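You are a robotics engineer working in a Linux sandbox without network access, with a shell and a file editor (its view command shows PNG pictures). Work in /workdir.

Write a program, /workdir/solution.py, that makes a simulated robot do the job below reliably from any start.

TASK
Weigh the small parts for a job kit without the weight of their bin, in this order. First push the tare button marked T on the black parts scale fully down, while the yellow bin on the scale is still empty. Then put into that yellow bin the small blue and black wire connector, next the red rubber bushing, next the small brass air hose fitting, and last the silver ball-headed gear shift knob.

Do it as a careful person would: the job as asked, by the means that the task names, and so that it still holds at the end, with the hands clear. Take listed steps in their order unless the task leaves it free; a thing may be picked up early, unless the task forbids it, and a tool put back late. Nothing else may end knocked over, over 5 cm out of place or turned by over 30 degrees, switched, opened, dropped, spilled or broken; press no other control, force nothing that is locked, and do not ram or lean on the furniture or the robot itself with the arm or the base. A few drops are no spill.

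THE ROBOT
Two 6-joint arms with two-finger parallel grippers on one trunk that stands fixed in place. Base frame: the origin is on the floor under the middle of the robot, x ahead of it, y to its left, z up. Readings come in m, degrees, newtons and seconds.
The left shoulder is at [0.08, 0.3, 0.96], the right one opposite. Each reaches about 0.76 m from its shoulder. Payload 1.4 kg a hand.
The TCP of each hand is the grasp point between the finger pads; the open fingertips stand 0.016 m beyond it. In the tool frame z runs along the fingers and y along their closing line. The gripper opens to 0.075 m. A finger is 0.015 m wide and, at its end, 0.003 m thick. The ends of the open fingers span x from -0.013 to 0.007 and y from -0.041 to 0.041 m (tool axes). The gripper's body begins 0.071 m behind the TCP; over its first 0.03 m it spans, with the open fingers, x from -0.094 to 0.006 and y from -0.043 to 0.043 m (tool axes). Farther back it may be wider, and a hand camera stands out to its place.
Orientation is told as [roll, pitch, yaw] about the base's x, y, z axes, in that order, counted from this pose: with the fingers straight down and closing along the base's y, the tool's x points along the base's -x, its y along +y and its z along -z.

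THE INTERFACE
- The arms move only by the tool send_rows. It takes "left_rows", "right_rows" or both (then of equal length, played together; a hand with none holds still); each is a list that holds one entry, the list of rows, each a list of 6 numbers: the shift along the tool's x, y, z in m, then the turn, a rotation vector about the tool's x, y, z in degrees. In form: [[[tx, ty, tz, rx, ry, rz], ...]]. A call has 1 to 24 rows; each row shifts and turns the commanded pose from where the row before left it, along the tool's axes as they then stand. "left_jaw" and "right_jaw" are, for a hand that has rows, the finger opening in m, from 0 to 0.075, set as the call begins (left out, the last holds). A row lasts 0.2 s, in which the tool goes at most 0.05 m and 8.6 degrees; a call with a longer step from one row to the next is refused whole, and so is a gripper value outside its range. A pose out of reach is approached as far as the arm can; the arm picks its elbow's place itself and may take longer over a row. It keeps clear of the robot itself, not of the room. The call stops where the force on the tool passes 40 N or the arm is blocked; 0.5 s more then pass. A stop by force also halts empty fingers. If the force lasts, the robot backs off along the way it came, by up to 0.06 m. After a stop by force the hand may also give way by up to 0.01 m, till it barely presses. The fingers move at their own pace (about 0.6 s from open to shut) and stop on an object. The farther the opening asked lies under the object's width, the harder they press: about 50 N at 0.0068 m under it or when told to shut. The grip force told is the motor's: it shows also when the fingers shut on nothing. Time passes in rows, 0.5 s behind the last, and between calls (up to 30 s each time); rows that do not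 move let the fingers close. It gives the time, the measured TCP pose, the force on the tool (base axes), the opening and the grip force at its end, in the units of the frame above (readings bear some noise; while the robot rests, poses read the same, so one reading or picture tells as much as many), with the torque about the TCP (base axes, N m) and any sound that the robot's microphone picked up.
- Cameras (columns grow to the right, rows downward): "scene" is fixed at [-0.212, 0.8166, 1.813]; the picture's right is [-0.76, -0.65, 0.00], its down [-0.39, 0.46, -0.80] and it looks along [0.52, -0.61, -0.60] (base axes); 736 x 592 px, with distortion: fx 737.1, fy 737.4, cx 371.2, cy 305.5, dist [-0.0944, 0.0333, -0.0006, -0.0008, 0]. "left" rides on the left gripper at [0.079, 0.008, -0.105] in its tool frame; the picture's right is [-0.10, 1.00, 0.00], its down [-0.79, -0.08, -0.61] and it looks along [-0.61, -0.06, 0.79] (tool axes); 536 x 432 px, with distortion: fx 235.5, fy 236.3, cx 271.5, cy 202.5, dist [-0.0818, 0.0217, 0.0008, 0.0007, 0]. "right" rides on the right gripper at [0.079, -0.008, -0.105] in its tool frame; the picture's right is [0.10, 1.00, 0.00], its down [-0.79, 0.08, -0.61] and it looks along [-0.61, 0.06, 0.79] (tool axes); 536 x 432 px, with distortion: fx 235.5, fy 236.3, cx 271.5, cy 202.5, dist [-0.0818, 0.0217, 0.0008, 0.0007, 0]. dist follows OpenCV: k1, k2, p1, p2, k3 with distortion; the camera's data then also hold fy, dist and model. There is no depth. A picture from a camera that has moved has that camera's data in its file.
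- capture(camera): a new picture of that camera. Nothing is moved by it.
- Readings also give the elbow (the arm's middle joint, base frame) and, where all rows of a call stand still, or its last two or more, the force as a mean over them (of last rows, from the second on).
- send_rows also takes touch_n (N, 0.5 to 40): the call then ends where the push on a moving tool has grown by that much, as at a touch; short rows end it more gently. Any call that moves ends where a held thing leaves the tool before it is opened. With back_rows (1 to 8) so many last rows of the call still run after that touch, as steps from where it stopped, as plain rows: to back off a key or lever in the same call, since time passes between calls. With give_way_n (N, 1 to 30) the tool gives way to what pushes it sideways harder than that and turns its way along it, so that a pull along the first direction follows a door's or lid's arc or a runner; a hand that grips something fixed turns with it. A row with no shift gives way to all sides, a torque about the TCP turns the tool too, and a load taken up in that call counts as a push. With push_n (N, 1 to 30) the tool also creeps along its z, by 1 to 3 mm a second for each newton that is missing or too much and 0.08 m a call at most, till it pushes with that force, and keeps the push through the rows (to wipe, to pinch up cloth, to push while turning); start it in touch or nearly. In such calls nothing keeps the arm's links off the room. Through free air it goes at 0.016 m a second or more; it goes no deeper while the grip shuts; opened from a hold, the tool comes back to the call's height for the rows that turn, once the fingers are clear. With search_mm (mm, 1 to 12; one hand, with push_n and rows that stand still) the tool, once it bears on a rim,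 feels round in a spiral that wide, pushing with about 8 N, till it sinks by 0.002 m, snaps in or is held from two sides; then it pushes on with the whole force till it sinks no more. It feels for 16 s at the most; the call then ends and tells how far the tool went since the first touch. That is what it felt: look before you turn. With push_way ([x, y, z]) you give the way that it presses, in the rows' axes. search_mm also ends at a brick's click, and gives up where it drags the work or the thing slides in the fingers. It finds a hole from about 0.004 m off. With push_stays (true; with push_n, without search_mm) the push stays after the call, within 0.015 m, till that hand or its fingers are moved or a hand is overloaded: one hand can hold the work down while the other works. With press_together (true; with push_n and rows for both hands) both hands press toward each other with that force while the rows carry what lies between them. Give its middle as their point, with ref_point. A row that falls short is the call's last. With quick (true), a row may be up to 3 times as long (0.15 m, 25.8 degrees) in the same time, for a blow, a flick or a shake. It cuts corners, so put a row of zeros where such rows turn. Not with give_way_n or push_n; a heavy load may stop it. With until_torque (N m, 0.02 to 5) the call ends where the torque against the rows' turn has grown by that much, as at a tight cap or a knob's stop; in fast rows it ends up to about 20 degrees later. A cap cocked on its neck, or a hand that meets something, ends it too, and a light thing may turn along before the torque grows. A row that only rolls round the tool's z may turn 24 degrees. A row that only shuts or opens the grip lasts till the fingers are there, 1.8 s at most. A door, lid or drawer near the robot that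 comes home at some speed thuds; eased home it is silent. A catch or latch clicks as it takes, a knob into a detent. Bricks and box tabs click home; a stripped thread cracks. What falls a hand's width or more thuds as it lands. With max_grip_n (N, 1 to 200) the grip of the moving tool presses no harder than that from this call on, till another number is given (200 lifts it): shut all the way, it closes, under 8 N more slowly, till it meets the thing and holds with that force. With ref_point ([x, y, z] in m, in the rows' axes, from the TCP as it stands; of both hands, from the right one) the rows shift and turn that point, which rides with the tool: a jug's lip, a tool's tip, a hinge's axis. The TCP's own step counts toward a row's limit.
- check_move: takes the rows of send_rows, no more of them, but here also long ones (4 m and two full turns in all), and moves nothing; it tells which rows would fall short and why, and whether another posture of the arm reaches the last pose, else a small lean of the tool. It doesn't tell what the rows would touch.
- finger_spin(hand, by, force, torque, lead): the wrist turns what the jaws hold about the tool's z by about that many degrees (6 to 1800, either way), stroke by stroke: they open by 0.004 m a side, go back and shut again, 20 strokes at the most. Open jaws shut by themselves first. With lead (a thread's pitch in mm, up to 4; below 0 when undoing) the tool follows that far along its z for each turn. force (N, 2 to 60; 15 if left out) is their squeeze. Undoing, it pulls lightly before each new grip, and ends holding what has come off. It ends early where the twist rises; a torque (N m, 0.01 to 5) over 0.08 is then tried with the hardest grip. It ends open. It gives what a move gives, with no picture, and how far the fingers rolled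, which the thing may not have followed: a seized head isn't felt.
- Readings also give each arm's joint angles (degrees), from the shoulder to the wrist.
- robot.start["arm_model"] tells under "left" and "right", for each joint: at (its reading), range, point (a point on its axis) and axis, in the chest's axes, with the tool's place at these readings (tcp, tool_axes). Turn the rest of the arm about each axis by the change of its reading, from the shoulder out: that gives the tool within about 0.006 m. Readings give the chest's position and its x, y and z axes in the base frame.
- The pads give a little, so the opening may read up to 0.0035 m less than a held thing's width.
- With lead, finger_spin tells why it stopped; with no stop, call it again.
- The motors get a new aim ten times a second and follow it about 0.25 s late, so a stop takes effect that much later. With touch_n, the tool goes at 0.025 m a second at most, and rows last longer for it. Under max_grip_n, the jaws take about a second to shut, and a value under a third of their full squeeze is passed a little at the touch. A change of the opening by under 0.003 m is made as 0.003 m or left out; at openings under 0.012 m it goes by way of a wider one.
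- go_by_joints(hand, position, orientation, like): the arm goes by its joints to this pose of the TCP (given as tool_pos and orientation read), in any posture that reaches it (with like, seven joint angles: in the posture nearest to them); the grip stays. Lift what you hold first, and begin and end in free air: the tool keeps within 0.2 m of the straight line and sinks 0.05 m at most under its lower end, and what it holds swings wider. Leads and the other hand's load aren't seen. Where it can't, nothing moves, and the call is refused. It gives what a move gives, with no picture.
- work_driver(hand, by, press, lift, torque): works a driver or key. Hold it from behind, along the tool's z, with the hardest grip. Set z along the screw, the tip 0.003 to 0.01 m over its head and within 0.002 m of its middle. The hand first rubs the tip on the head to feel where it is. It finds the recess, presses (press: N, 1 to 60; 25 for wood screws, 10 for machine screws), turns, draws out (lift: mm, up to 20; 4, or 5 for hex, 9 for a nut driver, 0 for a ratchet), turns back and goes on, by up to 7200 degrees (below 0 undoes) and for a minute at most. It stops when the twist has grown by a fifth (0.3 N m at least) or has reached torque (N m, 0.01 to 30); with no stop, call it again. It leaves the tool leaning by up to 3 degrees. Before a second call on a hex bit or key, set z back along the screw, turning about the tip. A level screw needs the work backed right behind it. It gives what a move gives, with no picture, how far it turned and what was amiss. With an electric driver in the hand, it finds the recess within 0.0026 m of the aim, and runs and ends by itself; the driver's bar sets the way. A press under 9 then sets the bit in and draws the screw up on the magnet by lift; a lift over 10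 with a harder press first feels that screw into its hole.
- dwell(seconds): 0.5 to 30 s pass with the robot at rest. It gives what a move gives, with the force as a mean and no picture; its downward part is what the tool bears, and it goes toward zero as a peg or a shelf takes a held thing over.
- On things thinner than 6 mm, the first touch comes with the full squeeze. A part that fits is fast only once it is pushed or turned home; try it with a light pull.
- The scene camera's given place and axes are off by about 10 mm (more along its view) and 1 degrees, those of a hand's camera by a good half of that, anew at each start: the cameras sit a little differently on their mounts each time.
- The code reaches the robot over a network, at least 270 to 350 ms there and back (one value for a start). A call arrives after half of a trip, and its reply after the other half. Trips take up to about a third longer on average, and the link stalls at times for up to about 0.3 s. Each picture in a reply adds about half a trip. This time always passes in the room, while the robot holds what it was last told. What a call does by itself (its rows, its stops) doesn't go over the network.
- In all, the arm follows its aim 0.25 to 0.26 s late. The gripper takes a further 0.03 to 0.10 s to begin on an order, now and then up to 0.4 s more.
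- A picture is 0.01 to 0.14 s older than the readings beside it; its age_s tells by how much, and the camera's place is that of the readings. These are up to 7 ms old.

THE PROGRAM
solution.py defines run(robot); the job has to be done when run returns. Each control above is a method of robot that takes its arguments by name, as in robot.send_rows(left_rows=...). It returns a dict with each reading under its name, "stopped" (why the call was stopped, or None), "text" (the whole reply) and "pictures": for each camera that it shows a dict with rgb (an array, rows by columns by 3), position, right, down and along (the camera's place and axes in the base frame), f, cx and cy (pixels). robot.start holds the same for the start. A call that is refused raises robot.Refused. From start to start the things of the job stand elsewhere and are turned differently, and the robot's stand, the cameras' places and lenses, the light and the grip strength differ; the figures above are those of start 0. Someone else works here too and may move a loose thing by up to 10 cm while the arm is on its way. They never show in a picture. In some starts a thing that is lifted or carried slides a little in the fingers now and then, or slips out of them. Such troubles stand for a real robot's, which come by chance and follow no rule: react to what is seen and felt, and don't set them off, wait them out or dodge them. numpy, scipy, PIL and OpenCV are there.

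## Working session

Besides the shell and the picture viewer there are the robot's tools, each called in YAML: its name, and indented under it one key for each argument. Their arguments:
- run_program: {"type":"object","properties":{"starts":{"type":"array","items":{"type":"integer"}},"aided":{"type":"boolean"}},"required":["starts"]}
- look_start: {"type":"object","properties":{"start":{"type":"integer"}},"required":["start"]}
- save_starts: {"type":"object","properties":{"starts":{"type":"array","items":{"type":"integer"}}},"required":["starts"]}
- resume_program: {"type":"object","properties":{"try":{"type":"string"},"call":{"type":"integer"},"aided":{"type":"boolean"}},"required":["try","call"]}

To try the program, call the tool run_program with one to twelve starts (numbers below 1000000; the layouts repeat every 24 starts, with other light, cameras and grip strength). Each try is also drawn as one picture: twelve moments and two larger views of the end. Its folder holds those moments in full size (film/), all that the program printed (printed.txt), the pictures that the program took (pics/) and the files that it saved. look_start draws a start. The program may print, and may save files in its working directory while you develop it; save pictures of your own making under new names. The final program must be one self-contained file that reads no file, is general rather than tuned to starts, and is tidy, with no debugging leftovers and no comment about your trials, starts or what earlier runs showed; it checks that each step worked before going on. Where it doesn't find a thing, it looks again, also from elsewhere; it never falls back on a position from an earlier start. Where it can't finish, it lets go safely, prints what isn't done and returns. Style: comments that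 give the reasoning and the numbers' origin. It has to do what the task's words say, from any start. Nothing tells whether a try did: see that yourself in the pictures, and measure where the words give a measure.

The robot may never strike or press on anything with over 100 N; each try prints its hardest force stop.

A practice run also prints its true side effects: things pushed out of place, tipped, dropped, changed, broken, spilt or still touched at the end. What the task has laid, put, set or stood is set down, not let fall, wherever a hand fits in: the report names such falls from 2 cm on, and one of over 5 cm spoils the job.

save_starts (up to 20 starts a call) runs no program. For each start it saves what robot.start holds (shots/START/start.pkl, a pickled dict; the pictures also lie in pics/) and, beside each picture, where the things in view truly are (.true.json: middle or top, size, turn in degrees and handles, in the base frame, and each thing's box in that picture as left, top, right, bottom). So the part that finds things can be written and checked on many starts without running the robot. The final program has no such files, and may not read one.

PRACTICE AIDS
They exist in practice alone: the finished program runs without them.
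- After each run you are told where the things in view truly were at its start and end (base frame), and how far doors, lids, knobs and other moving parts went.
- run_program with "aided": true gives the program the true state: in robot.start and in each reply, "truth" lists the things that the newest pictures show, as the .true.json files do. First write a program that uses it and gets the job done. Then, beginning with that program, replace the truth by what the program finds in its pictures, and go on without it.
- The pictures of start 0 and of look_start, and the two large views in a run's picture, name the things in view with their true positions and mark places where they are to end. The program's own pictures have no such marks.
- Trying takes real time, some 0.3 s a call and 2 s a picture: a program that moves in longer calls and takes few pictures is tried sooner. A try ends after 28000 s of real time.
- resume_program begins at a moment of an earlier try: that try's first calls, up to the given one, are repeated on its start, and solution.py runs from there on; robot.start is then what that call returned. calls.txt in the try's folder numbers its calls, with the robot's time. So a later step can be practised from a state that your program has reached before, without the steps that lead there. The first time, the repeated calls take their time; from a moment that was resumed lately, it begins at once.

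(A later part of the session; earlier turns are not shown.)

run_program:
  starts: [540984,115801,56788,471437,147607,24633,814403,301549]
  aided: true

```text
start 540984: the program ran to its end; ended at 425 s after 167 calls; force stops 0; side effects: sway bar bushing was dropped, not set down; sway bar bushing was let fall 9 cm into its place; picture: runs/036_start540984/film.png
truly, at the start (base frame, m): parts scale tare button middle [0.494, -0.015, 0.949], slid to -0.0 (shut 0.0, open 0.002); wire connector middle [0.49, -0.146, 0.947], turned -6.0 degrees; parts bin middle [0.598, 0.04, 0.986], turned 180.0 degrees; sway bar bushing middle [0.617, -0.146, 0.943], turned 3.0 degrees; air fitting middle [0.515, 0.384, 0.949], turned -102.0 degrees; shift knob middle [0.574, 0.192, 0.947], turned 102.0 degrees; onboard air compressor middle [0.67, -0.312, 0.984], turned -170.0 degrees; wheel cleaner bottle middle [0.577, 0.513, 1.042], turned -120.0 degrees; parts scale middle [0.58, 0.04, 0.939], turned -90.0 degrees; shop vacuum switch middle [0.582, 0.025, 0.677], turned to -0.0 degrees (shut 0.0, open 50.0)
truly, at the end (base frame, m): parts scale tare button middle [0.494, -0.015, 0.949], slid to -0.0 (shut 0.0, open 0.002); wire connector middle [0.608, -0.011, 0.968], turned 3.0 degrees; parts bin middle [0.598, 0.041, 0.985], turned -180.0 degrees; sway bar bushing middle [0.615, 0.032, 0.964], turned 20.0 degrees; air fitting middle [0.624, 0.06, 0.959], turned -147.0 degrees; shift knob middle [0.598, 0.095, 0.977], turned 137.0 degrees; onboard air compressor middle [0.67, -0.312, 0.984], turned -170.0 degrees; wheel cleaner bottle middle [0.577, 0.513, 1.042], turned -120.0 degrees; parts scale middle [0.58, 0.04, 0.939], turned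 -90.0 degrees; bench grinder switch middle [0.759, 0.315, 0.961], turned to -0.0 degrees (shut 0.0, open 50.0); sunglasses middle [0.745, -0.16, 0.95], turned -180.0 degrees; race number card middle [0.653, 0.008, 0.93], its own corners [[0.539, -0.044, 0.931], [0.735, -0.086, 0.93], [0.766, 0.06, 0.93], [0.571, 0.103, 0.93]], 100% lying open; compressor bracket middle [0.689, -0.594, 0.974], turned -165.0 degrees; bench grinder stone middle [0.845, 0.18, 1.045], turned to 0.0 degrees (shut 0.0, open 360.0)
truly, parts that move: parts scale tare button slides from 0 (shut) to 2 (open) mm: -0 at the start, -0 to 2 on the way, -0 at the end; shop vacuum switch turns from 0 (shut) to 50 (open) degrees: -0 at the start, -0 to -0 on the way, -0 at the end; bench grinder switch turns from 0 (shut) to 50 (open) degrees: -0 at the start, -0 to -0 on the way, -0 at the end; bench grinder stone turns from 0 (shut) to 360 (open) degrees: 0 at the start, 0 to 0 on the way, 0 at the end; bench grinder wire wheel turns from 0 (shut) to 360 (open) degrees: 0 at the start, 0 to 0 on the way, 0 at the end; bench vise screw handle turns from -1800 (shut) to 3600 (open) degrees: -0 at the start, -0 to -0 on the way, -0 at the end

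start 115801: the program ran to its end; ended at 893 s after 343 calls; force stops 0; side effects: air fitting was dropped, not set down; air fitting was let fall 12 cm into its place; picture: runs/036_start115801/film.png
truly, at the start (base frame, m): parts scale tare button middle [0.544, -0.065, 0.949], slid to -0.0 (shut 0.0, open 0.002); wire connector middle [0.561, -0.149, 0.947], turned -93.0 degrees; parts bin middle [0.648, -0.01, 0.986], turned 180.0 degrees; sway bar bushing middle [0.598, -0.217, 0.943], turned 153.0 degrees; air fitting middle [0.68, 0.138, 0.949], turned -171.0 degrees; shift knob middle [0.545, 0.164, 0.947], turned 78.0 degrees; wheel cleaner bottle middle [0.627, 0.463, 1.042], turned -120.0 degrees; onboard air compressor middle [0.72, -0.362, 0.984], turned -170.0 degrees; parts scale middle [0.63, -0.01, 0.939], turned -90.0 degrees; race number card middle [0.703, -0.042, 0.93], its own corners [[0.589, -0.094, 0.931], [0.785, -0.136, 0.93], [0.816, 0.01, 0.93], [0.621, 0.053, 0.93]], 100% lying open; sunglasses middle [0.795, -0.21, 0.95], turned -180.0 degrees; shop vacuum switch middle [0.632, -0.025, 0.677], turned to -0.0 degrees (shut 0.0, open 50.0); bench grinder switch middle [0.809, 0.265, 0.961], turned to -0.0 degrees (shut 0.0, open 50.0); bench vise screw handle middle [0.461, 0.72, 0.94], turned to -0.0 degrees (shut -1800.0, open 3600.0); vacuum floor nozzle middle [0.744, 0.168, 0.673], turned -90.0 degrees
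truly, at the end (base frame, m): parts scale tare button middle [0.544, -0.065, 0.949], slid to -0.0 (shut 0.0, open 0.002); wire connector middle [0.664, -0.034, 0.968], turned -85.0 degrees; parts bin middle [0.648, -0.01, 0.986], turned 180.0 degrees; sway bar bushing middle [0.665, 0.001, 0.973], turned 173.0 degrees; air fitting middle [0.68, 0.091, 0.949], turned 172.0 degrees; shift knob middle [0.545, 0.164, 0.947], turned 78.0 degrees; wheel cleaner bottle middle [0.627, 0.463, 1.042], turned -120.0 degrees; onboard air compressor middle [0.72, -0.362, 0.984], turned -170.0 degrees; parts scale middle [0.63, -0.01, 0.939], turned -90.0 degrees; bench grinder switch middle [0.809, 0.265, 0.961], turned to -0.0 degrees (shut 0.0, open 50.0); sunglasses middle [0.795, -0.21, 0.95], turned -180.0 degrees; race number card middle [0.703, -0.042, 0.93], its own corners [[0.589, -0.094, 0.931], [0.785, -0.136, 0.93], [0.816, 0.01, 0.93], [0.621, 0.053, 0.93]], 100% lying open
truly, parts that move: parts scale tare button slides from 0 (shut) to 2 (open) mm: -0 at the start, -0 to 2 on the way, -0 at the end; shop vacuum switch turns from 0 (shut) to 50 (open) degrees: -0 at the start, -0 to -0 on the way, -0 at the end; bench grinder switch turns from 0 (shut) to 50 (open) degrees: -0 at the start, -0 to -0 on the way, -0 at the end; bench vise screw handle turns from -1800 (shut) to 3600 (open) degrees: -0 at the start, -0 to -0 on the way, -0 at the end; bench grinder stone turns from 0 (shut) to 360 (open) degrees: 0 at the start, 0 to 0 on the way, 0 at the end; bench grinder wire wheel turns from 0 (shut) to 360 (open) degrees: 0 at the start, 0 to 0 on the way, 0 at the end
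Stopped, because the air fitting was not found. Not done: putting the air fitting in, putting the shift knob in.

start 56788: the program ran to its end; ended at 399 s after 160 calls; force stops 0; side effects: sway bar bushing was dropped, not set down; sway bar bushing was let fall 7 cm into its place; picture: runs/036_start56788/film.png
truly, at the start (base frame, m): parts scale tare button middle [0.494, -0.065, 0.949], slid to -0.0 (shut 0.0, open 0.002); wire connector middle [0.498, -0.209, 0.947], turned 112.0 degrees; parts bin middle [0.598, -0.01, 0.986], turned 180.0 degrees; sway bar bushing middle [0.57, -0.223, 0.943], turned -150.0 degrees; air fitting middle [0.603, 0.263, 0.949], turned -17.0 degrees; shift knob middle [0.552, 0.138, 0.947], turned -170.0 degrees; wheel cleaner bottle middle [0.577, 0.463, 1.042], turned -120.0 degrees; onboard air compressor middle [0.67, -0.362, 0.984], turned -170.0 degrees; parts scale middle [0.58, -0.01, 0.939], turned -90.0 degrees; race number card middle [0.653, -0.042, 0.93], its own corners [[0.539, -0.094, 0.931], [0.735, -0.136, 0.93], [0.766, 0.01, 0.93], [0.571, 0.053, 0.93]], 100% lying open; bench vise screw handle middle [0.411, 0.72, 0.94], turned to -0.0 degrees (shut -1800.0, open 3600.0); shop vacuum switch middle [0.582, -0.025, 0.677], turned to -0.0 degrees (shut 0.0, open 50.0)
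truly, at the end (base frame, m): parts scale tare button middle [0.494, -0.065, 0.949], slid to -0.0 (shut 0.0, open 0.002); wire connector middle [0.632, -0.069, 0.968], turned 73.0 degrees; parts bin middle [0.602, -0.01, 0.985], turned -179.0 degrees; sway bar bushing middle [0.616, 0.017, 0.964], turned -88.0 degrees; air fitting middle [0.582, -0.03, 0.97], turned -37.0 degrees; shift knob middle [0.596, 0.05, 0.965], turned -176.0 degrees; wheel cleaner bottle middle [0.577, 0.463, 1.042], turned -120.0 degrees; onboard air compressor middle [0.67, -0.362, 0.984], turned -170.0 degrees; parts scale middle [0.58, -0.01, 0.939], turned -90.0 degrees; bench grinder switch middle [0.759, 0.265, 0.961], turned to -0.0 degrees (shut 0.0, open 50.0); sunglasses middle [0.745, -0.21, 0.95], turned -180.0 degrees; race number card middle [0.653, -0.042, 0.93], its own corners [[0.539, -0.094, 0.931], [0.735, -0.136, 0.93], [0.766, 0.01, 0.93], [0.571, 0.053, 0.93]], 100% lying open; bench grinder wire wheel middle [0.845, 0.4, 1.045], turned to 0.0 degrees (shut 0.0, open 360.0); bench vise jaw middle [0.5, 0.72, 1.014], slid to 0.03 (shut 0.0, open 0.09)
truly, parts that move: parts scale tare button slides from 0 (shut) to 2 (open) mm: -0 at the start, -0 to 2 on the way, -0 at the end; bench vise screw handle turns from -1800 (shut) to 3600 (open) degrees: -0 at the start, -0 to -0 on the way, -0 at the end; shop vacuum switch turns from 0 (shut) to 50 (open) degrees: -0 at the start, -0 to -0 on the way, -0 at the end; bench grinder switch turns from 0 (shut) to 50 (open) degrees: -0 at the start, -0 to -0 on the way, -0 at the end; bench vise jaw slides from 0 (shut) to 90 (open) mm: 30 at the start, 30 to 30 on the way, 30 at the end; bench grinder wire wheel turns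 from 0 (shut) to 360 (open) degrees: 0 at the start, 0 to 0 on the way, 0 at the end; bench grinder stone turns from 0 (shut) to 360 (open) degrees: 0 at the start, 0 to 0 on the way, 0 at the end

start 471437: the program ran to its end; ended at 379 s after 145 calls; force stops 0; side effects: sway bar bushing was dropped, not set down; shift knob was dropped, not set down; sway bar bushing was let fall 9 cm into its place; shift knob was let fall 5 cm into its place; picture: runs/036_start471437/film.png
truly, at the start (base frame, m): parts scale tare button middle [0.544, -0.115, 0.949], slid to -0.0 (shut 0.0, open 0.002); wire connector middle [0.541, -0.208, 0.947], turned -35.0 degrees; parts bin middle [0.648, -0.06, 0.986], turned 180.0 degrees; sway bar bushing middle [0.646, -0.275, 0.943], turned 42.0 degrees; air fitting middle [0.587, 0.184, 0.949], turned -125.0 degrees; shift knob middle [0.701, 0.081, 0.947], turned 43.0 degrees; wheel cleaner bottle middle [0.627, 0.413, 1.042], turned -120.0 degrees; parts scale middle [0.63, -0.06, 0.939], turned -90.0 degrees; onboard air compressor middle [0.72, -0.412, 0.984], turned -170.0 degrees; race number card middle [0.703, -0.092, 0.93], its own corners [[0.589, -0.144, 0.931], [0.785, -0.186, 0.93], [0.816, -0.04, 0.93], [0.621, 0.003, 0.93]], 100% lying open; shop vacuum switch middle [0.632, -0.075, 0.677], turned to -0.0 degrees (shut 0.0, open 50.0); sunglasses middle [0.795, -0.26, 0.95], turned -180.0 degrees; bench grinder switch middle [0.809, 0.215, 0.961], turned to -0.0 degrees (shut 0.0, open 50.0); vacuum floor nozzle middle [0.744, 0.118, 0.673], turned -90.0 degrees
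truly, at the end (base frame, m): parts scale tare button middle [0.544, -0.115, 0.949], slid to -0.0 (shut 0.0, open 0.002); wire connector middle [0.654, -0.088, 0.968], turned -35.0 degrees; parts bin middle [0.648, -0.061, 0.985], turned 180.0 degrees; sway bar bushing middle [0.66, -0.06, 0.964], turned 60.0 degrees; air fitting middle [0.688, -0.018, 0.97], turned -177.0 degrees; shift knob middle [0.67, -0.04, 0.974], turned -41.0 degrees; wheel cleaner bottle middle [0.627, 0.413, 1.042], turned -120.0 degrees; onboard air compressor middle [0.72, -0.412, 0.984], turned -170.0 degrees; parts scale middle [0.63, -0.06, 0.939], turned -90.0 degrees; race number card middle [0.703, -0.092, 0.93], its own corners [[0.589, -0.144, 0.931], [0.785, -0.186, 0.93], [0.816, -0.04, 0.93], [0.621, 0.003, 0.93]], 100% lying open; sunglasses middle [0.795, -0.26, 0.95], turned -180.0 degrees; bench grinder switch middle [0.809, 0.215, 0.961], turned to -0.0 degrees (shut 0.0, open 50.0)
truly, parts that move: parts scale tare button slides from 0 (shut) to 2 (open) mm: -0 at the start, -0 to 2 on the way, -0 at the end; shop vacuum switch turns from 0 (shut) to 50 (open) degrees: -0 at the start, -0 to -0 on the way, -0 at the end; bench grinder switch turns from 0 (shut) to 50 (open) degrees: -0 at the start, -0 to -0 on the way, -0 at the end; bench vise jaw slides from 0 (shut) to 90 (open) mm: 30 at the start, 30 to 30 on the way, 30 at the end; bench vise screw handle turns from -1800 (shut) to 3600 (open) degrees: -0 at the start, -0 to -0 on the way, -0 at the end; bench grinder stone turns from 0 (shut) to 360 (open) degrees: 0 at the start, 0 to 0 on the way, 0 at the end; bench grinder wire wheel turns from 0 (shut) to 360 (open) degrees: 0 at the start, 0 to 0 on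 the way, 0 at the end
The rubber bushing slipped and fell into the bin; it was not set down again.
The shift knob slipped and fell into the bin; it was not set down again.

start 147607: the program ran to its end; ended at 373 s after 142 calls; force stops 0; side effects: sway bar bushing was dropped, not set down; shift knob was dropped, not set down; sway bar bushing was let fall 9 cm into its place; shift knob was let fall 9 cm into its place; picture: runs/036_start147607/film.png
truly, at the start (base frame, m): parts scale tare button middle [0.494, -0.115, 0.949], slid to -0.0 (shut 0.0, open 0.002); wire connector middle [0.531, -0.265, 0.947], turned 78.0 degrees; parts bin middle [0.598, -0.06, 0.986], turned 180.0 degrees; sway bar bushing middle [0.591, -0.216, 0.943], turned 101.0 degrees; air fitting middle [0.634, 0.228, 0.949], turned 17.0 degrees; shift knob middle [0.627, 0.091, 0.947], turned 26.0 degrees; wheel cleaner bottle middle [0.577, 0.413, 1.042], turned -120.0 degrees; parts scale middle [0.58, -0.06, 0.939], turned -90.0 degrees; onboard air compressor middle [0.67, -0.412, 0.984], turned -170.0 degrees; bench vise screw handle middle [0.411, 0.67, 0.94], turned to -0.0 degrees (shut -1800.0, open 3600.0); race number card middle [0.653, -0.092, 0.93], its own corners [[0.539, -0.144, 0.931], [0.735, -0.186, 0.93], [0.766, -0.04, 0.93], [0.571, 0.003, 0.93]], 100% lying open; shop vacuum switch middle [0.582, -0.075, 0.677], turned to -0.0 degrees (shut 0.0, open 50.0); bench vise jaw middle [0.5, 0.67, 1.014], slid to 0.03 (shut 0.0, open 0.09); sunglasses middle [0.745, -0.26, 0.95], turned -180.0 degrees
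truly, at the end (base frame, m): parts scale tare button middle [0.494, -0.115, 0.949], slid to -0.0 (shut 0.0, open 0.002); wire connector middle [0.597, -0.106, 0.968], turned 89.0 degrees; parts bin middle [0.599, -0.059, 0.986], turned -180.0 degrees; sway bar bushing middle [0.633, -0.12, 0.968], turned 72.0 degrees; air fitting middle [0.627, -0.059, 0.97], turned 6.0 degrees; shift knob middle [0.596, -0.012, 0.966], turned 40.0 degrees; wheel cleaner bottle middle [0.577, 0.413, 1.042], turned -120.0 degrees; onboard air compressor middle [0.67, -0.412, 0.984], turned -170.0 degrees; parts scale middle [0.58, -0.06, 0.939], turned -90.0 degrees; race number card middle [0.653, -0.092, 0.93], its own corners [[0.539, -0.144, 0.931], [0.735, -0.186, 0.93], [0.766, -0.04, 0.93], [0.571, 0.002, 0.93]], 100% lying open; sunglasses middle [0.745, -0.26, 0.95], turned -180.0 degrees; bench grinder switch middle [0.759, 0.215, 0.961], turned to -0.0 degrees (shut 0.0, open 50.0); bench vise jaw middle [0.5, 0.67, 1.014], slid to 0.03 (shut 0.0, open 0.09); bench vise screw handle middle [0.411, 0.67, 0.94], turned to -0.0 degrees (shut -1800.0, open 3600.0); bench grinder wire wheel middle [0.845, 0.35, 1.045], turned to 0.0 degrees (shut 0.0, open 360.0)
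truly, parts that move: parts scale tare button slides from 0 (shut) to 2 (open) mm: -0 at the start, -0 to 2 on the way, -0 at the end; bench vise screw handle turns from -1800 (shut) to 3600 (open) degrees: -0 at the start, -0 to -0 on the way, -0 at the end; shop vacuum switch turns from 0 (shut) to 50 (open) degrees: -0 at the start, -0 to -0 on the way, -0 at the end; bench vise jaw slides from 0 (shut) to 90 (open) mm: 30 at the start, 30 to 30 on the way, 30 at the end; bench grinder switch turns from 0 (shut) to 50 (open) degrees: -0 at the start, -0 to -0 on the way, -0 at the end; bench grinder wire wheel turns from 0 (shut) to 360 (open) degrees: 0 at the start, 0 to 0 on the way, 0 at the end; bench grinder stone turns from 0 (shut) to 360 (open) degrees: 0 at the start, 0 to 0 on the way, 0 at the end
The rubber bushing slipped and fell into the bin; it was not set down again.

start 24633: the program ran to its end; ended at 409 s after 146 calls; force stops 0; side effects: shift knob was dropped, not set down; sway bar bushing was let fall 2 cm into its place; shift knob was let fall 6 cm into its place; picture: runs/036_start24633/film.png
truly, at the start (base frame, m): parts scale tare button middle [0.544, -0.065, 0.949], slid to -0.0 (shut 0.0, open 0.002); wire connector middle [0.569, -0.198, 0.947], turned -167.0 degrees; parts bin middle [0.648, -0.01, 0.986], turned 180.0 degrees; sway bar bushing middle [0.651, -0.169, 0.943], turned 167.0 degrees; air fitting middle [0.616, 0.297, 0.949], turned -88.0 degrees; shift knob middle [0.618, 0.15, 0.947], turned 71.0 degrees; wheel cleaner bottle middle [0.627, 0.463, 1.042], turned -120.0 degrees; onboard air compressor middle [0.72, -0.362, 0.984], turned -170.0 degrees; parts scale middle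 [0.63, -0.01, 0.939], turned -90.0 degrees; race number card middle [0.703, -0.042, 0.93], its own corners [[0.589, -0.094, 0.931], [0.785, -0.136, 0.93], [0.816, 0.01, 0.93], [0.621, 0.053, 0.93]], 100% lying open; sunglasses middle [0.795, -0.21, 0.95], turned -180.0 degrees; shop vacuum switch middle [0.632, -0.025, 0.677], turned to -0.0 degrees (shut 0.0, open 50.0); bench grinder switch middle [0.809, 0.265, 0.961], turned to -0.0 degrees (shut 0.0, open 50.0); vacuum floor nozzle middle [0.744, 0.168, 0.673], turned -90.0 degrees
truly, at the end (base frame, m): parts scale tare button middle [0.544, -0.065, 0.949], slid to -0.0 (shut 0.0, open 0.002); wire connector middle [0.658, -0.03, 0.968], turned -31.0 degrees; parts bin middle [0.647, -0.008, 0.986], turned 180.0 degrees; sway bar bushing middle [0.669, 0.008, 0.965], turned -173.0 degrees; air fitting middle [0.676, 0.049, 0.97], turned -166.0 degrees; shift knob middle [0.609, 0.026, 0.966], turned 109.0 degrees; wheel cleaner bottle middle [0.627, 0.463, 1.042], turned -120.0 degrees; onboard air compressor middle [0.72, -0.362, 0.984], turned -170.0 degrees; parts scale middle [0.63, -0.01, 0.939], turned -90.0 degrees; sunglasses middle [0.795, -0.21, 0.95], turned -180.0 degrees; race number card middle [0.703, -0.042, 0.93], its own corners [[0.589, -0.094, 0.931], [0.785, -0.136, 0.93], [0.816, 0.01, 0.93], [0.621, 0.052, 0.93]], 100% lying open; bench grinder switch middle [0.809, 0.265, 0.961], turned to -0.0 degrees (shut 0.0, open 50.0)
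truly, parts that move: parts scale tare button slides from 0 (shut) to 2 (open) mm: -0 at the start, -0 to 2 on the way, -0 at the end; shop vacuum switch turns from 0 (shut) to 50 (open) degrees: -0 at the start, -0 to -0 on the way, -0 at the end; bench grinder switch turns from 0 (shut) to 50 (open) degrees: -0 at the start, -0 to -0 on the way, -0 at the end; bench grinder stone turns from 0 (shut) to 360 (open) degrees: 0 at the start, 0 to 0 on the way, 0 at the end; bench grinder wire wheel turns from 0 (shut) to 360 (open) degrees: 0 at the start, 0 to 0 on the way, 0 at the end; bench vise jaw slides from 0 (shut) to 90 (open) mm: 30 at the start, 30 to 30 on the way, 30 at the end
The shift knob slipped and fell into the bin; it was not set down again.

start 814403: the program ran to its end; ended at 440 s after 167 calls; force stops 0; side effects: tap connector was dropped, not set down; wire connector was let fall 9 cm into its place; shift knob was let fall 3 cm into its place; picture: runs/036_start814403/film.png
truly, at the start (base frame, m): parts scale tare button middle [0.494, -0.065, 0.949], slid to -0.0 (shut 0.0, open 0.002); wire connector middle [0.528, -0.179, 0.947], turned -69.0 degrees; parts bin middle [0.598, -0.01, 0.986], turned 180.0 degrees; sway bar bushing middle [0.619, -0.188, 0.943], turned 148.0 degrees; air fitting middle [0.521, 0.324, 0.949], turned -127.0 degrees; shift knob middle [0.53, 0.161, 0.947], turned 22.0 degrees; wheel cleaner bottle middle [0.577, 0.463, 1.042], turned -120.0 degrees; onboard air compressor middle [0.67, -0.362, 0.984], turned -170.0 degrees; parts scale middle [0.58, -0.01, 0.939], turned -90.0 degrees; race number card middle [0.653, -0.042, 0.93], its own corners [[0.539, -0.094, 0.931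], [0.735, -0.136, 0.93], [0.766, 0.01, 0.93], [0.571, 0.053, 0.93]], 100% lying open; bench vise screw handle middle [0.411, 0.72, 0.94], turned to -0.0 degrees (shut -1800.0, open 3600.0); shop vacuum switch middle [0.582, -0.025, 0.677], turned to -0.0 degrees (shut 0.0, open 50.0)
truly, at the end (base frame, m): parts scale tare button middle [0.494, -0.065, 0.949], slid to -0.0 (shut 0.0, open 0.002); wire connector middle [0.599, -0.051, 0.968], turned -8.0 degrees; parts bin middle [0.599, -0.01, 0.985], turned -180.0 degrees; sway bar bushing middle [0.611, -0.004, 0.968], turned -171.0 degrees; air fitting middle [0.631, 0.054, 0.97], turned -126.0 degrees; shift knob middle [0.592, 0.04, 0.968], turned 137.0 degrees; wheel cleaner bottle middle [0.577, 0.463, 1.042], turned -120.0 degrees; onboard air compressor middle [0.67, -0.362, 0.984], turned -170.0 degrees; bench grinder switch middle [0.759, 0.265, 0.961], turned to -0.0 degrees (shut 0.0, open 50.0); parts scale middle [0.58, -0.01, 0.939], turned -90.0 degrees; sunglasses middle [0.745, -0.21, 0.95], turned -180.0 degrees; race number card middle [0.653, -0.042, 0.93], its own corners [[0.539, -0.094, 0.931], [0.735, -0.136, 0.93], [0.766, 0.01, 0.93], [0.571, 0.053, 0.93]], 100% lying open; bench grinder wire wheel middle [0.845, 0.4, 1.045], turned to 0.0 degrees (shut 0.0, open 360.0); bench vise jaw middle [0.5, 0.72, 1.014], slid to 0.03 (shut 0.0, open 0.09)
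truly, parts that move: parts scale tare button slides from 0 (shut) to 2 (open) mm: -0 at the start, -0 to 2 on the way, -0 at the end; bench vise screw handle turns from -1800 (shut) to 3600 (open) degrees: -0 at the start, -0 to -0 on the way, -0 at the end; shop vacuum switch turns from 0 (shut) to 50 (open) degrees: -0 at the start, -0 to -0 on the way, -0 at the end; bench grinder switch turns from 0 (shut) to 50 (open) degrees: -0 at the start, -0 to -0 on the way, -0 at the end; bench vise jaw slides from 0 (shut) to 90 (open) mm: 30 at the start, 30 to 30 on the way, 30 at the end; bench grinder wire wheel turns from 0 (shut) to 360 (open) degrees: 0 at the start, 0 to 0 on the way, 0 at the end; bench grinder stone turns from 0 (shut) to 360 (open) degrees: 0 at the start, 0 to 0 on the way, 0 at the end

start 301549: the program ran to its end; ended at 439 s after 165 calls; force stops 0; side effects: none; picture: runs/036_start301549/film.png
truly, at the start (base frame, m): parts scale tare button middle [0.494, -0.015, 0.949], slid to -0.0 (shut 0.0, open 0.002); wire connector middle [0.586, -0.102, 0.947], turned 12.0 degrees; parts bin middle [0.598, 0.04, 0.986], turned 180.0 degrees; sway bar bushing middle [0.562, -0.175, 0.943], turned -119.0 degrees; air fitting middle [0.479, 0.372, 0.949], turned -74.0 degrees; shift knob middle [0.6, 0.218, 0.947], turned 64.0 degrees; onboard air compressor middle [0.67, -0.312, 0.984], turned -170.0 degrees; wheel cleaner bottle middle [0.577, 0.513, 1.042], turned -120.0 degrees; parts scale middle [0.58, 0.04, 0.939], turned -90.0 degrees; shop vacuum switch middle [0.582, 0.025, 0.677], turned to -0.0 degrees (shut 0.0, open 50.0); vacuum floor nozzle middle [0.694, 0.218, 0.673], turned -90.0 degrees
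truly, at the end (base frame, m): parts scale tare button middle [0.494, -0.015, 0.949], slid to -0.0 (shut 0.0, open 0.002); wire connector middle [0.609, -0.002, 0.968], turned -5.0 degrees; parts bin middle [0.598, 0.04, 0.985], turned 180.0 degrees; sway bar bushing middle [0.607, 0.044, 0.964], turned -100.0 degrees; air fitting middle [0.611, 0.071, 0.97], turned 178.0 degrees; shift knob middle [0.595, 0.081, 0.968], turned 36.0 degrees; onboard air compressor middle [0.67, -0.312, 0.984], turned -170.0 degrees; wheel cleaner bottle middle [0.577, 0.513, 1.042], turned -120.0 degrees; parts scale middle [0.58, 0.04, 0.939], turned -90.0 degrees; bench grinder switch middle [0.759, 0.315, 0.961], turned to -0.0 degrees (shut 0.0, open 50.0); sunglasses middle [0.745, -0.16, 0.95], turned -180.0 degrees; race number card middle [0.653, 0.008, 0.93], its own corners [[0.539, -0.044, 0.931], [0.735, -0.086, 0.93], [0.766, 0.06, 0.93], [0.571, 0.103, 0.93]], 100% lying open; compressor bracket middle [0.689, -0.594, 0.974], turned -165.0 degrees; bench grinder stone middle [0.845, 0.18, 1.045], turned to 0.0 degrees (shut 0.0, open 360.0)
truly, parts that move: parts scale tare button slides from 0 (shut) to 2 (open) mm: -0 at the start, -0 to 2 on the way, -0 at the end; shop vacuum switch turns from 0 (shut) to 50 (open) degrees: -0 at the start, -0 to -0 on the way, -0 at the end; bench grinder switch turns from 0 (shut) to 50 (open) degrees: -0 at the start, -0 to -0 on the way, -0 at the end; bench grinder stone turns from 0 (shut) to 360 (open) degrees: 0 at the start, 0 to 0 on the way, 0 at the end; bench grinder wire wheel turns from 0 (shut) to 360 (open) degrees: 0 at the start, 0 to 0 on the way, 0 at the end; bench vise jaw slides from 0 (shut) to 90 (open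) mm: 30 at the start, 30 to 30 on the way, 30 at the end; bench vise screw handle turns from -1800 (shut) to 3600 (open) degrees: -0 at the start, -0 to -0 on the way, -0 at the end
```

```bash
cd /workdir; for s in 540984 56788 814403 147607; do echo == $s; grep -E "INJECTED|LOCATE|plan |gripped|FAILED|set down|change|seek [a-z]|located" runs/036_start$s/out.txt | awk '/INJECTED/{p=1} p' | cut -c1-135 | head -32; done
```

```text
== 540984
  INJECTED DROP bushing 6/7 [15, -22, 114] yaw -42 tilt 17
  CARRY FAILED the part has slipped out at [15, -20, 110] yaw -42 tilt 17
   change 1.61
  seek rubber bushing [28, -11, 16] yaw -70 tilt 0 pic 16 truth [28, -10, 17] yaw 21 tilt 0
LOCATE rubber bushing clock 177.7
  seek rubber bushing [29, -12, 16] yaw -90 tilt 0 pic 17 truth [28, -10, 17] yaw 21 tilt 0
  located [28, -11, 16] yaw -89 tilt 0 truth [28, -10, 17] yaw 21 tilt 0
  plan price 4.7 w33 open45 left h-15 t50 r-8 room17 cpu 6
  gripped 0.0275 26.1 seat [3, 0, 11]
  set down left h-32 t49 r-28 room18 [18, -4, 22] yaw -91 tilt 15 fall 5
   change 1.73
  seek rubber bushing [16, -9, 16] yaw -33 tilt 0 pic 21 truth [17, -8, 17] yaw 22 tilt 0
LOCATE air fitting clock 243.3
  seek air fitting [-83, 343, 1] yaw -64 tilt 0 pic 22 truth [-83, 343, 1] yaw -102 tilt 0
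  seek air fitting [-82, 342, 1] yaw -68 tilt 0 pic 23 truth [-83, 343, 1] yaw -102 tilt 0
  located [-83, 343, 1] yaw -73 tilt 0 truth [-83, 343, 1] yaw -102 tilt 0
  plan price 2.4 w11 open35 left h16 t37 r0 room52 cpu 9
  gripped 0.0117 30.7 seat [2, 0, 12]
  set down left h-31 t42 r-48 room20 [3, 36, 25] yaw -80 tilt 31 fall 10
  INJECTED DROP fitting 5/9 [-19, 177, 85] yaw -80 tilt 20
  CARRY FAILED the part has slipped out at [-19, 175, 86] yaw -80 tilt 21
   change 0.02
  seek air fitting [52, 216, -10] yaw 104 tilt 97 pic 27 truth [49, 217, -10] yaw -155 tilt 99
LOCATE air fitting clock 302.3
  seek air fitting [51, 216, -10] yaw 104 tilt 97 pic 28 truth [49, 217, -10] yaw -155 tilt 99
  located [51, 216, -10] yaw 104 tilt 97 truth [49, 217, -10] yaw -155 tilt 99
  plan price 11.0 w38 open62 left h8 t50 r0 room43 cpu 6
  plan price 3.5 w11 open35 left h-27 t27 r4 room19 cpu 5
  slideplan price 11.8 left h8 t50 r0 room43
  plan None cpu 0
  slideplan None
  gripped 0.0374 28.3 seat [2, 1, 11]
== 56788
  INJECTED DROP bushing 9/10 [3, 0, 110] yaw -34 tilt 23
  CARRY FAILED the part has slipped out at [3, 2, 111] yaw -34 tilt 23
   change 1.75
  seek rubber bushing [15, -15, 16] yaw -80 tilt 0 pic 16 truth [14, -15, 23] yaw -124 tilt 25
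LOCATE rubber bushing clock 179.4
  seek rubber bushing [15, -13, 16] yaw -80 tilt 0 pic 17 truth [14, -15, 23] yaw -124 tilt 25
  located [15, -14, 16] yaw -77 tilt 0 truth [14, -15, 23] yaw -124 tilt 25
  plan price 6.7 w33 open57 right h6 t46 r5 room11 cpu 5
  gripped 0.026 25.7 seat [8, -1, 15]
  set down right h40 t50 r28 room19 [5, 19, 22] yaw -57 tilt 17 fall 6
   change 1.63
  seek rubber bushing [14, 28, 16] yaw -78 tilt 0 pic 21 truth [14, 27, 17] yaw -88 tilt 0
LOCATE air fitting clock 231.7
  seek air fitting [5, 275, 1] yaw -82 tilt 0 pic 22 truth [6, 273, 1] yaw -17 tilt 0
  located [6, 275, 1] yaw -79 tilt 0 truth [6, 273, 1] yaw -17 tilt 0
  plan price 4.6 w11 open35 left h-4 t51 r0 room60 cpu 7
  gripped 0.0117 28.9 seat [7, 0, 15]
  set down left h-63 t56 r-44 room8 [-8, -12, 25] yaw -106 tilt 36 fall 10
  INJECTED DROP fitting 3/10 [15, 194, 54] yaw -88 tilt 10
  CARRY FAILED the part has slipped out at [15, 193, 54] yaw -89 tilt 10
   change 0.11
  seek air fitting [13, 188, 1] yaw -78 tilt 0 pic 26 truth [12, 188, 1] yaw -26 tilt 0
LOCATE air fitting clock 286.9
  seek air fitting [12, 188, 1] yaw -80 tilt 0 pic 27 truth [12, 188, 1] yaw -26 tilt 0
  located [13, 188, 1] yaw -91 tilt 0 truth [12, 188, 1] yaw -26 tilt 0
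  plan price 4.6 w11 open35 left h-30 t54 r0 room57 cpu 6
  gripped 0.0115 25.0 seat [7, 0, 13]
  set down left h-63 t56 r-45 room11 [-8, -11, 26] yaw -92 tilt 37 fall 11
   change 0.79
  seek air fitting [-21, -19, 22] yaw -108 tilt 0 pic 31 truth [-20, -20, 22] yaw -37 tilt 0
LOCATE shift knob clock 339.0
  seek shift knob [-50, 149, -1] yaw -176 tilt 0 pic 32 truth [-47, 149, -1] yaw -170 tilt 0
== 814403
  INJECTED DROP connector 5/6 [-7, -41, 112] yaw -53 tilt 24
  CARRY FAILED the part has slipped out at [-7, -40, 112] yaw -53 tilt 24
   change 1.79
  seek wire connector [-9, -60, 19] yaw -12 tilt 0 pic 11 truth [-8, -62, 20] yaw -15 tilt 0
LOCATE wire connector clock 123.7
  seek wire connector [-8, -61, 19] yaw -10 tilt 0 pic 13 truth [-8, -62, 20] yaw -15 tilt 0
  located [-8, -61, 19] yaw -10 tilt 0 truth [-8, -62, 20] yaw -15 tilt 0
  plan price 7.7 w8 open20 right h-16 t47 r-5 room8 cpu 6
  slideplan None
  plan price 8.8 w8 open32 left h-34 t53 r-21 room9 cpu 5
  slideplan None
  gripped 0.0065 50.2 seat [24, 0, 1]
  set down right h-2 t48 r-5 room17 [-1, -47, 21] yaw 2 tilt 1 fall 6
   change 1.73
  seek wire connector [2, -40, 19] yaw -4 tilt 0 pic 17 truth [0, -42, 20] yaw -8 tilt 0
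LOCATE rubber bushing clock 189.1
  seek rubber bushing [19, -181, -5] yaw -88 tilt 0 pic 18 truth [20, -180, -5] yaw 148 tilt 0
  located [19, -180, -5] yaw -90 tilt 0 truth [20, -180, -5] yaw 148 tilt 0
  plan price 3.6 w33 open57 right h-7 t48 r-4 room49 cpu 5
  gripped 0.0334 26.8 seat [1, 2, 5]
  set down right h25 t47 r17 room16 [19, 6, 23] yaw -71 tilt 16 fall 6
  INJECTED DROP bushing 3/7 [22, -105, 111] yaw -81 tilt 13
  CARRY FAILED the part has slipped out at [23, -103, 114] yaw -80 tilt 14
   change 0.04
  seek rubber bushing [47, -161, -1] yaw -50 tilt 96 pic 22 truth [49, -161, -1] yaw -141 tilt 99
LOCATE rubber bushing clock 242.3
  seek rubber bushing [47, -161, -1] yaw -47 tilt 96 pic 23 truth [49, -161, -1] yaw -141 tilt 99
  located [48, -161, -1] yaw -48 tilt 96 truth [49, -161, -1] yaw -141 tilt 99
  plan price 8.8 w27 open51 right h14 t55 r-18 room54 cpu 8
  plan price 3.8 w27 open51 right h30 t26 r-11 room23 cpu 9
  plan price 3.6 w27 open51 right h-5 t26 r-7 room18 cpu 8
  plan price 3.7 w33 open57 right h-8 t26 r0 room20 cpu 5
== 147607
  INJECTED DROP bushing 6/9 [10, -48, 114] yaw -51 tilt 8
  CARRY FAILED the part has slipped out at [11, -47, 116] yaw -51 tilt 8
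   change 1.57
  seek rubber bushing [30, -64, 20] yaw -10 tilt 96 pic 16 truth [33, -64, 19] yaw 67 tilt 99
LOCATE rubber bushing clock 172.1
  seek rubber bushing [33, -62, 20] yaw 90 tilt 96 pic 17 truth [33, -64, 19] yaw 67 tilt 99
  located [31, -62, 20] yaw 2 tilt 96 truth [33, -64, 19] yaw 67 tilt 99
  plan None cpu 1
  slideplan None
  plan None cpu 0
  slideplan None
LOCATE air fitting clock 176.9
  seek air fitting [40, 287, 1] yaw -67 tilt 0 pic 18 truth [40, 287, 1] yaw 17 tilt 0
  located [35, 289, 1] yaw -75 tilt 0 truth [40, 287, 1] yaw 17 tilt 0
  plan price 2.2 w11 open35 left h0 t48 r0 room43 cpu 5
  gripped 0.0117 29.7 seat [4, -1, 11]
  set down left h-31 t56 r-34 room16 [25, 15, 25] yaw -84 tilt 29 fall 10
   change 0.88
  seek air fitting [27, -1, 22] yaw -75 tilt 0 pic 22 truth [26, 0, 22] yaw 7 tilt 0
LOCATE shift knob clock 238.7
  seek shift knob [29, 154, -1] yaw 24 tilt 0 pic 23 truth [31, 150, -1] yaw 26 tilt 0
  located [27, 152, -1] yaw 26 tilt 0 truth [31, 150, -1] yaw 26 tilt 0
  plan price 3.8 w32 open56 left h-17 t40 r1 room18 cpu 4
  gripped 0.0329 25.7 seat [-5, 0, 4]
  set down left h-40 t47 r-51 room9 [8, 51, 34] yaw 37 tilt 37 fall 16
  INJECTED DROP knob 7/8 [0, 72, 116] yaw 34 tilt 35
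  CARRY FAILED the part has slipped out at [3, 69, 122] yaw 33 tilt 36
   change 2.88
  seek shift knob [22, 39, 20] yaw 58 tilt 0 pic 27 truth [23, 36, 14] yaw 56 tilt 154
LOCATE shift knob clock 306.8
  seek shift knob [19, 38, 20] yaw 51 tilt 0 pic 28 truth [23, 36, 14] yaw 56 tilt 154
  located [20, 39, 20] yaw 53 tilt 0 truth [23, 36, 14] yaw 56 tilt 154
```

```bash
cd /workdir; ls; wc -l src/*.py
```

```text
dev
out.txt
pics
runs
shots
solution.py
src
src_before_base
src_before_floor
src_before_slide
start0
tab.py
   20 src/00_head.py
  153 src/10_geometry.py
  177 src/20_arm_model.py
  236 src/30_bin.py
  100 src/40_parts.py
  318 src/50_vision.py
  359 src/60_planning.py
  192 src/70_hand.py
  410 src/80_job.py
 1965 total
[887032, 551475, 231173, 559498, 266280, 473692, 703038, 420587, 915397, 121214, 850935, 455155]
- probes 032-034 (912256 shove = dip when leaving at full stretch) -> 6cm spare. run 035 = UNAIDED spy build on the list above
- run 035 (UNAIDED spy build, 12 starts on old layouts): 12/12; 559498 knob fall 2cm. next run 036
[540984, 115801, 56788, 471437, 147607, 24633, 814403, 301549, 413510, 447762]
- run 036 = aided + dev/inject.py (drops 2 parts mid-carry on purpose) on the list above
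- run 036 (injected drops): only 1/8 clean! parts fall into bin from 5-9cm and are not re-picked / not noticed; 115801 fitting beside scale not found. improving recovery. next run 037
```

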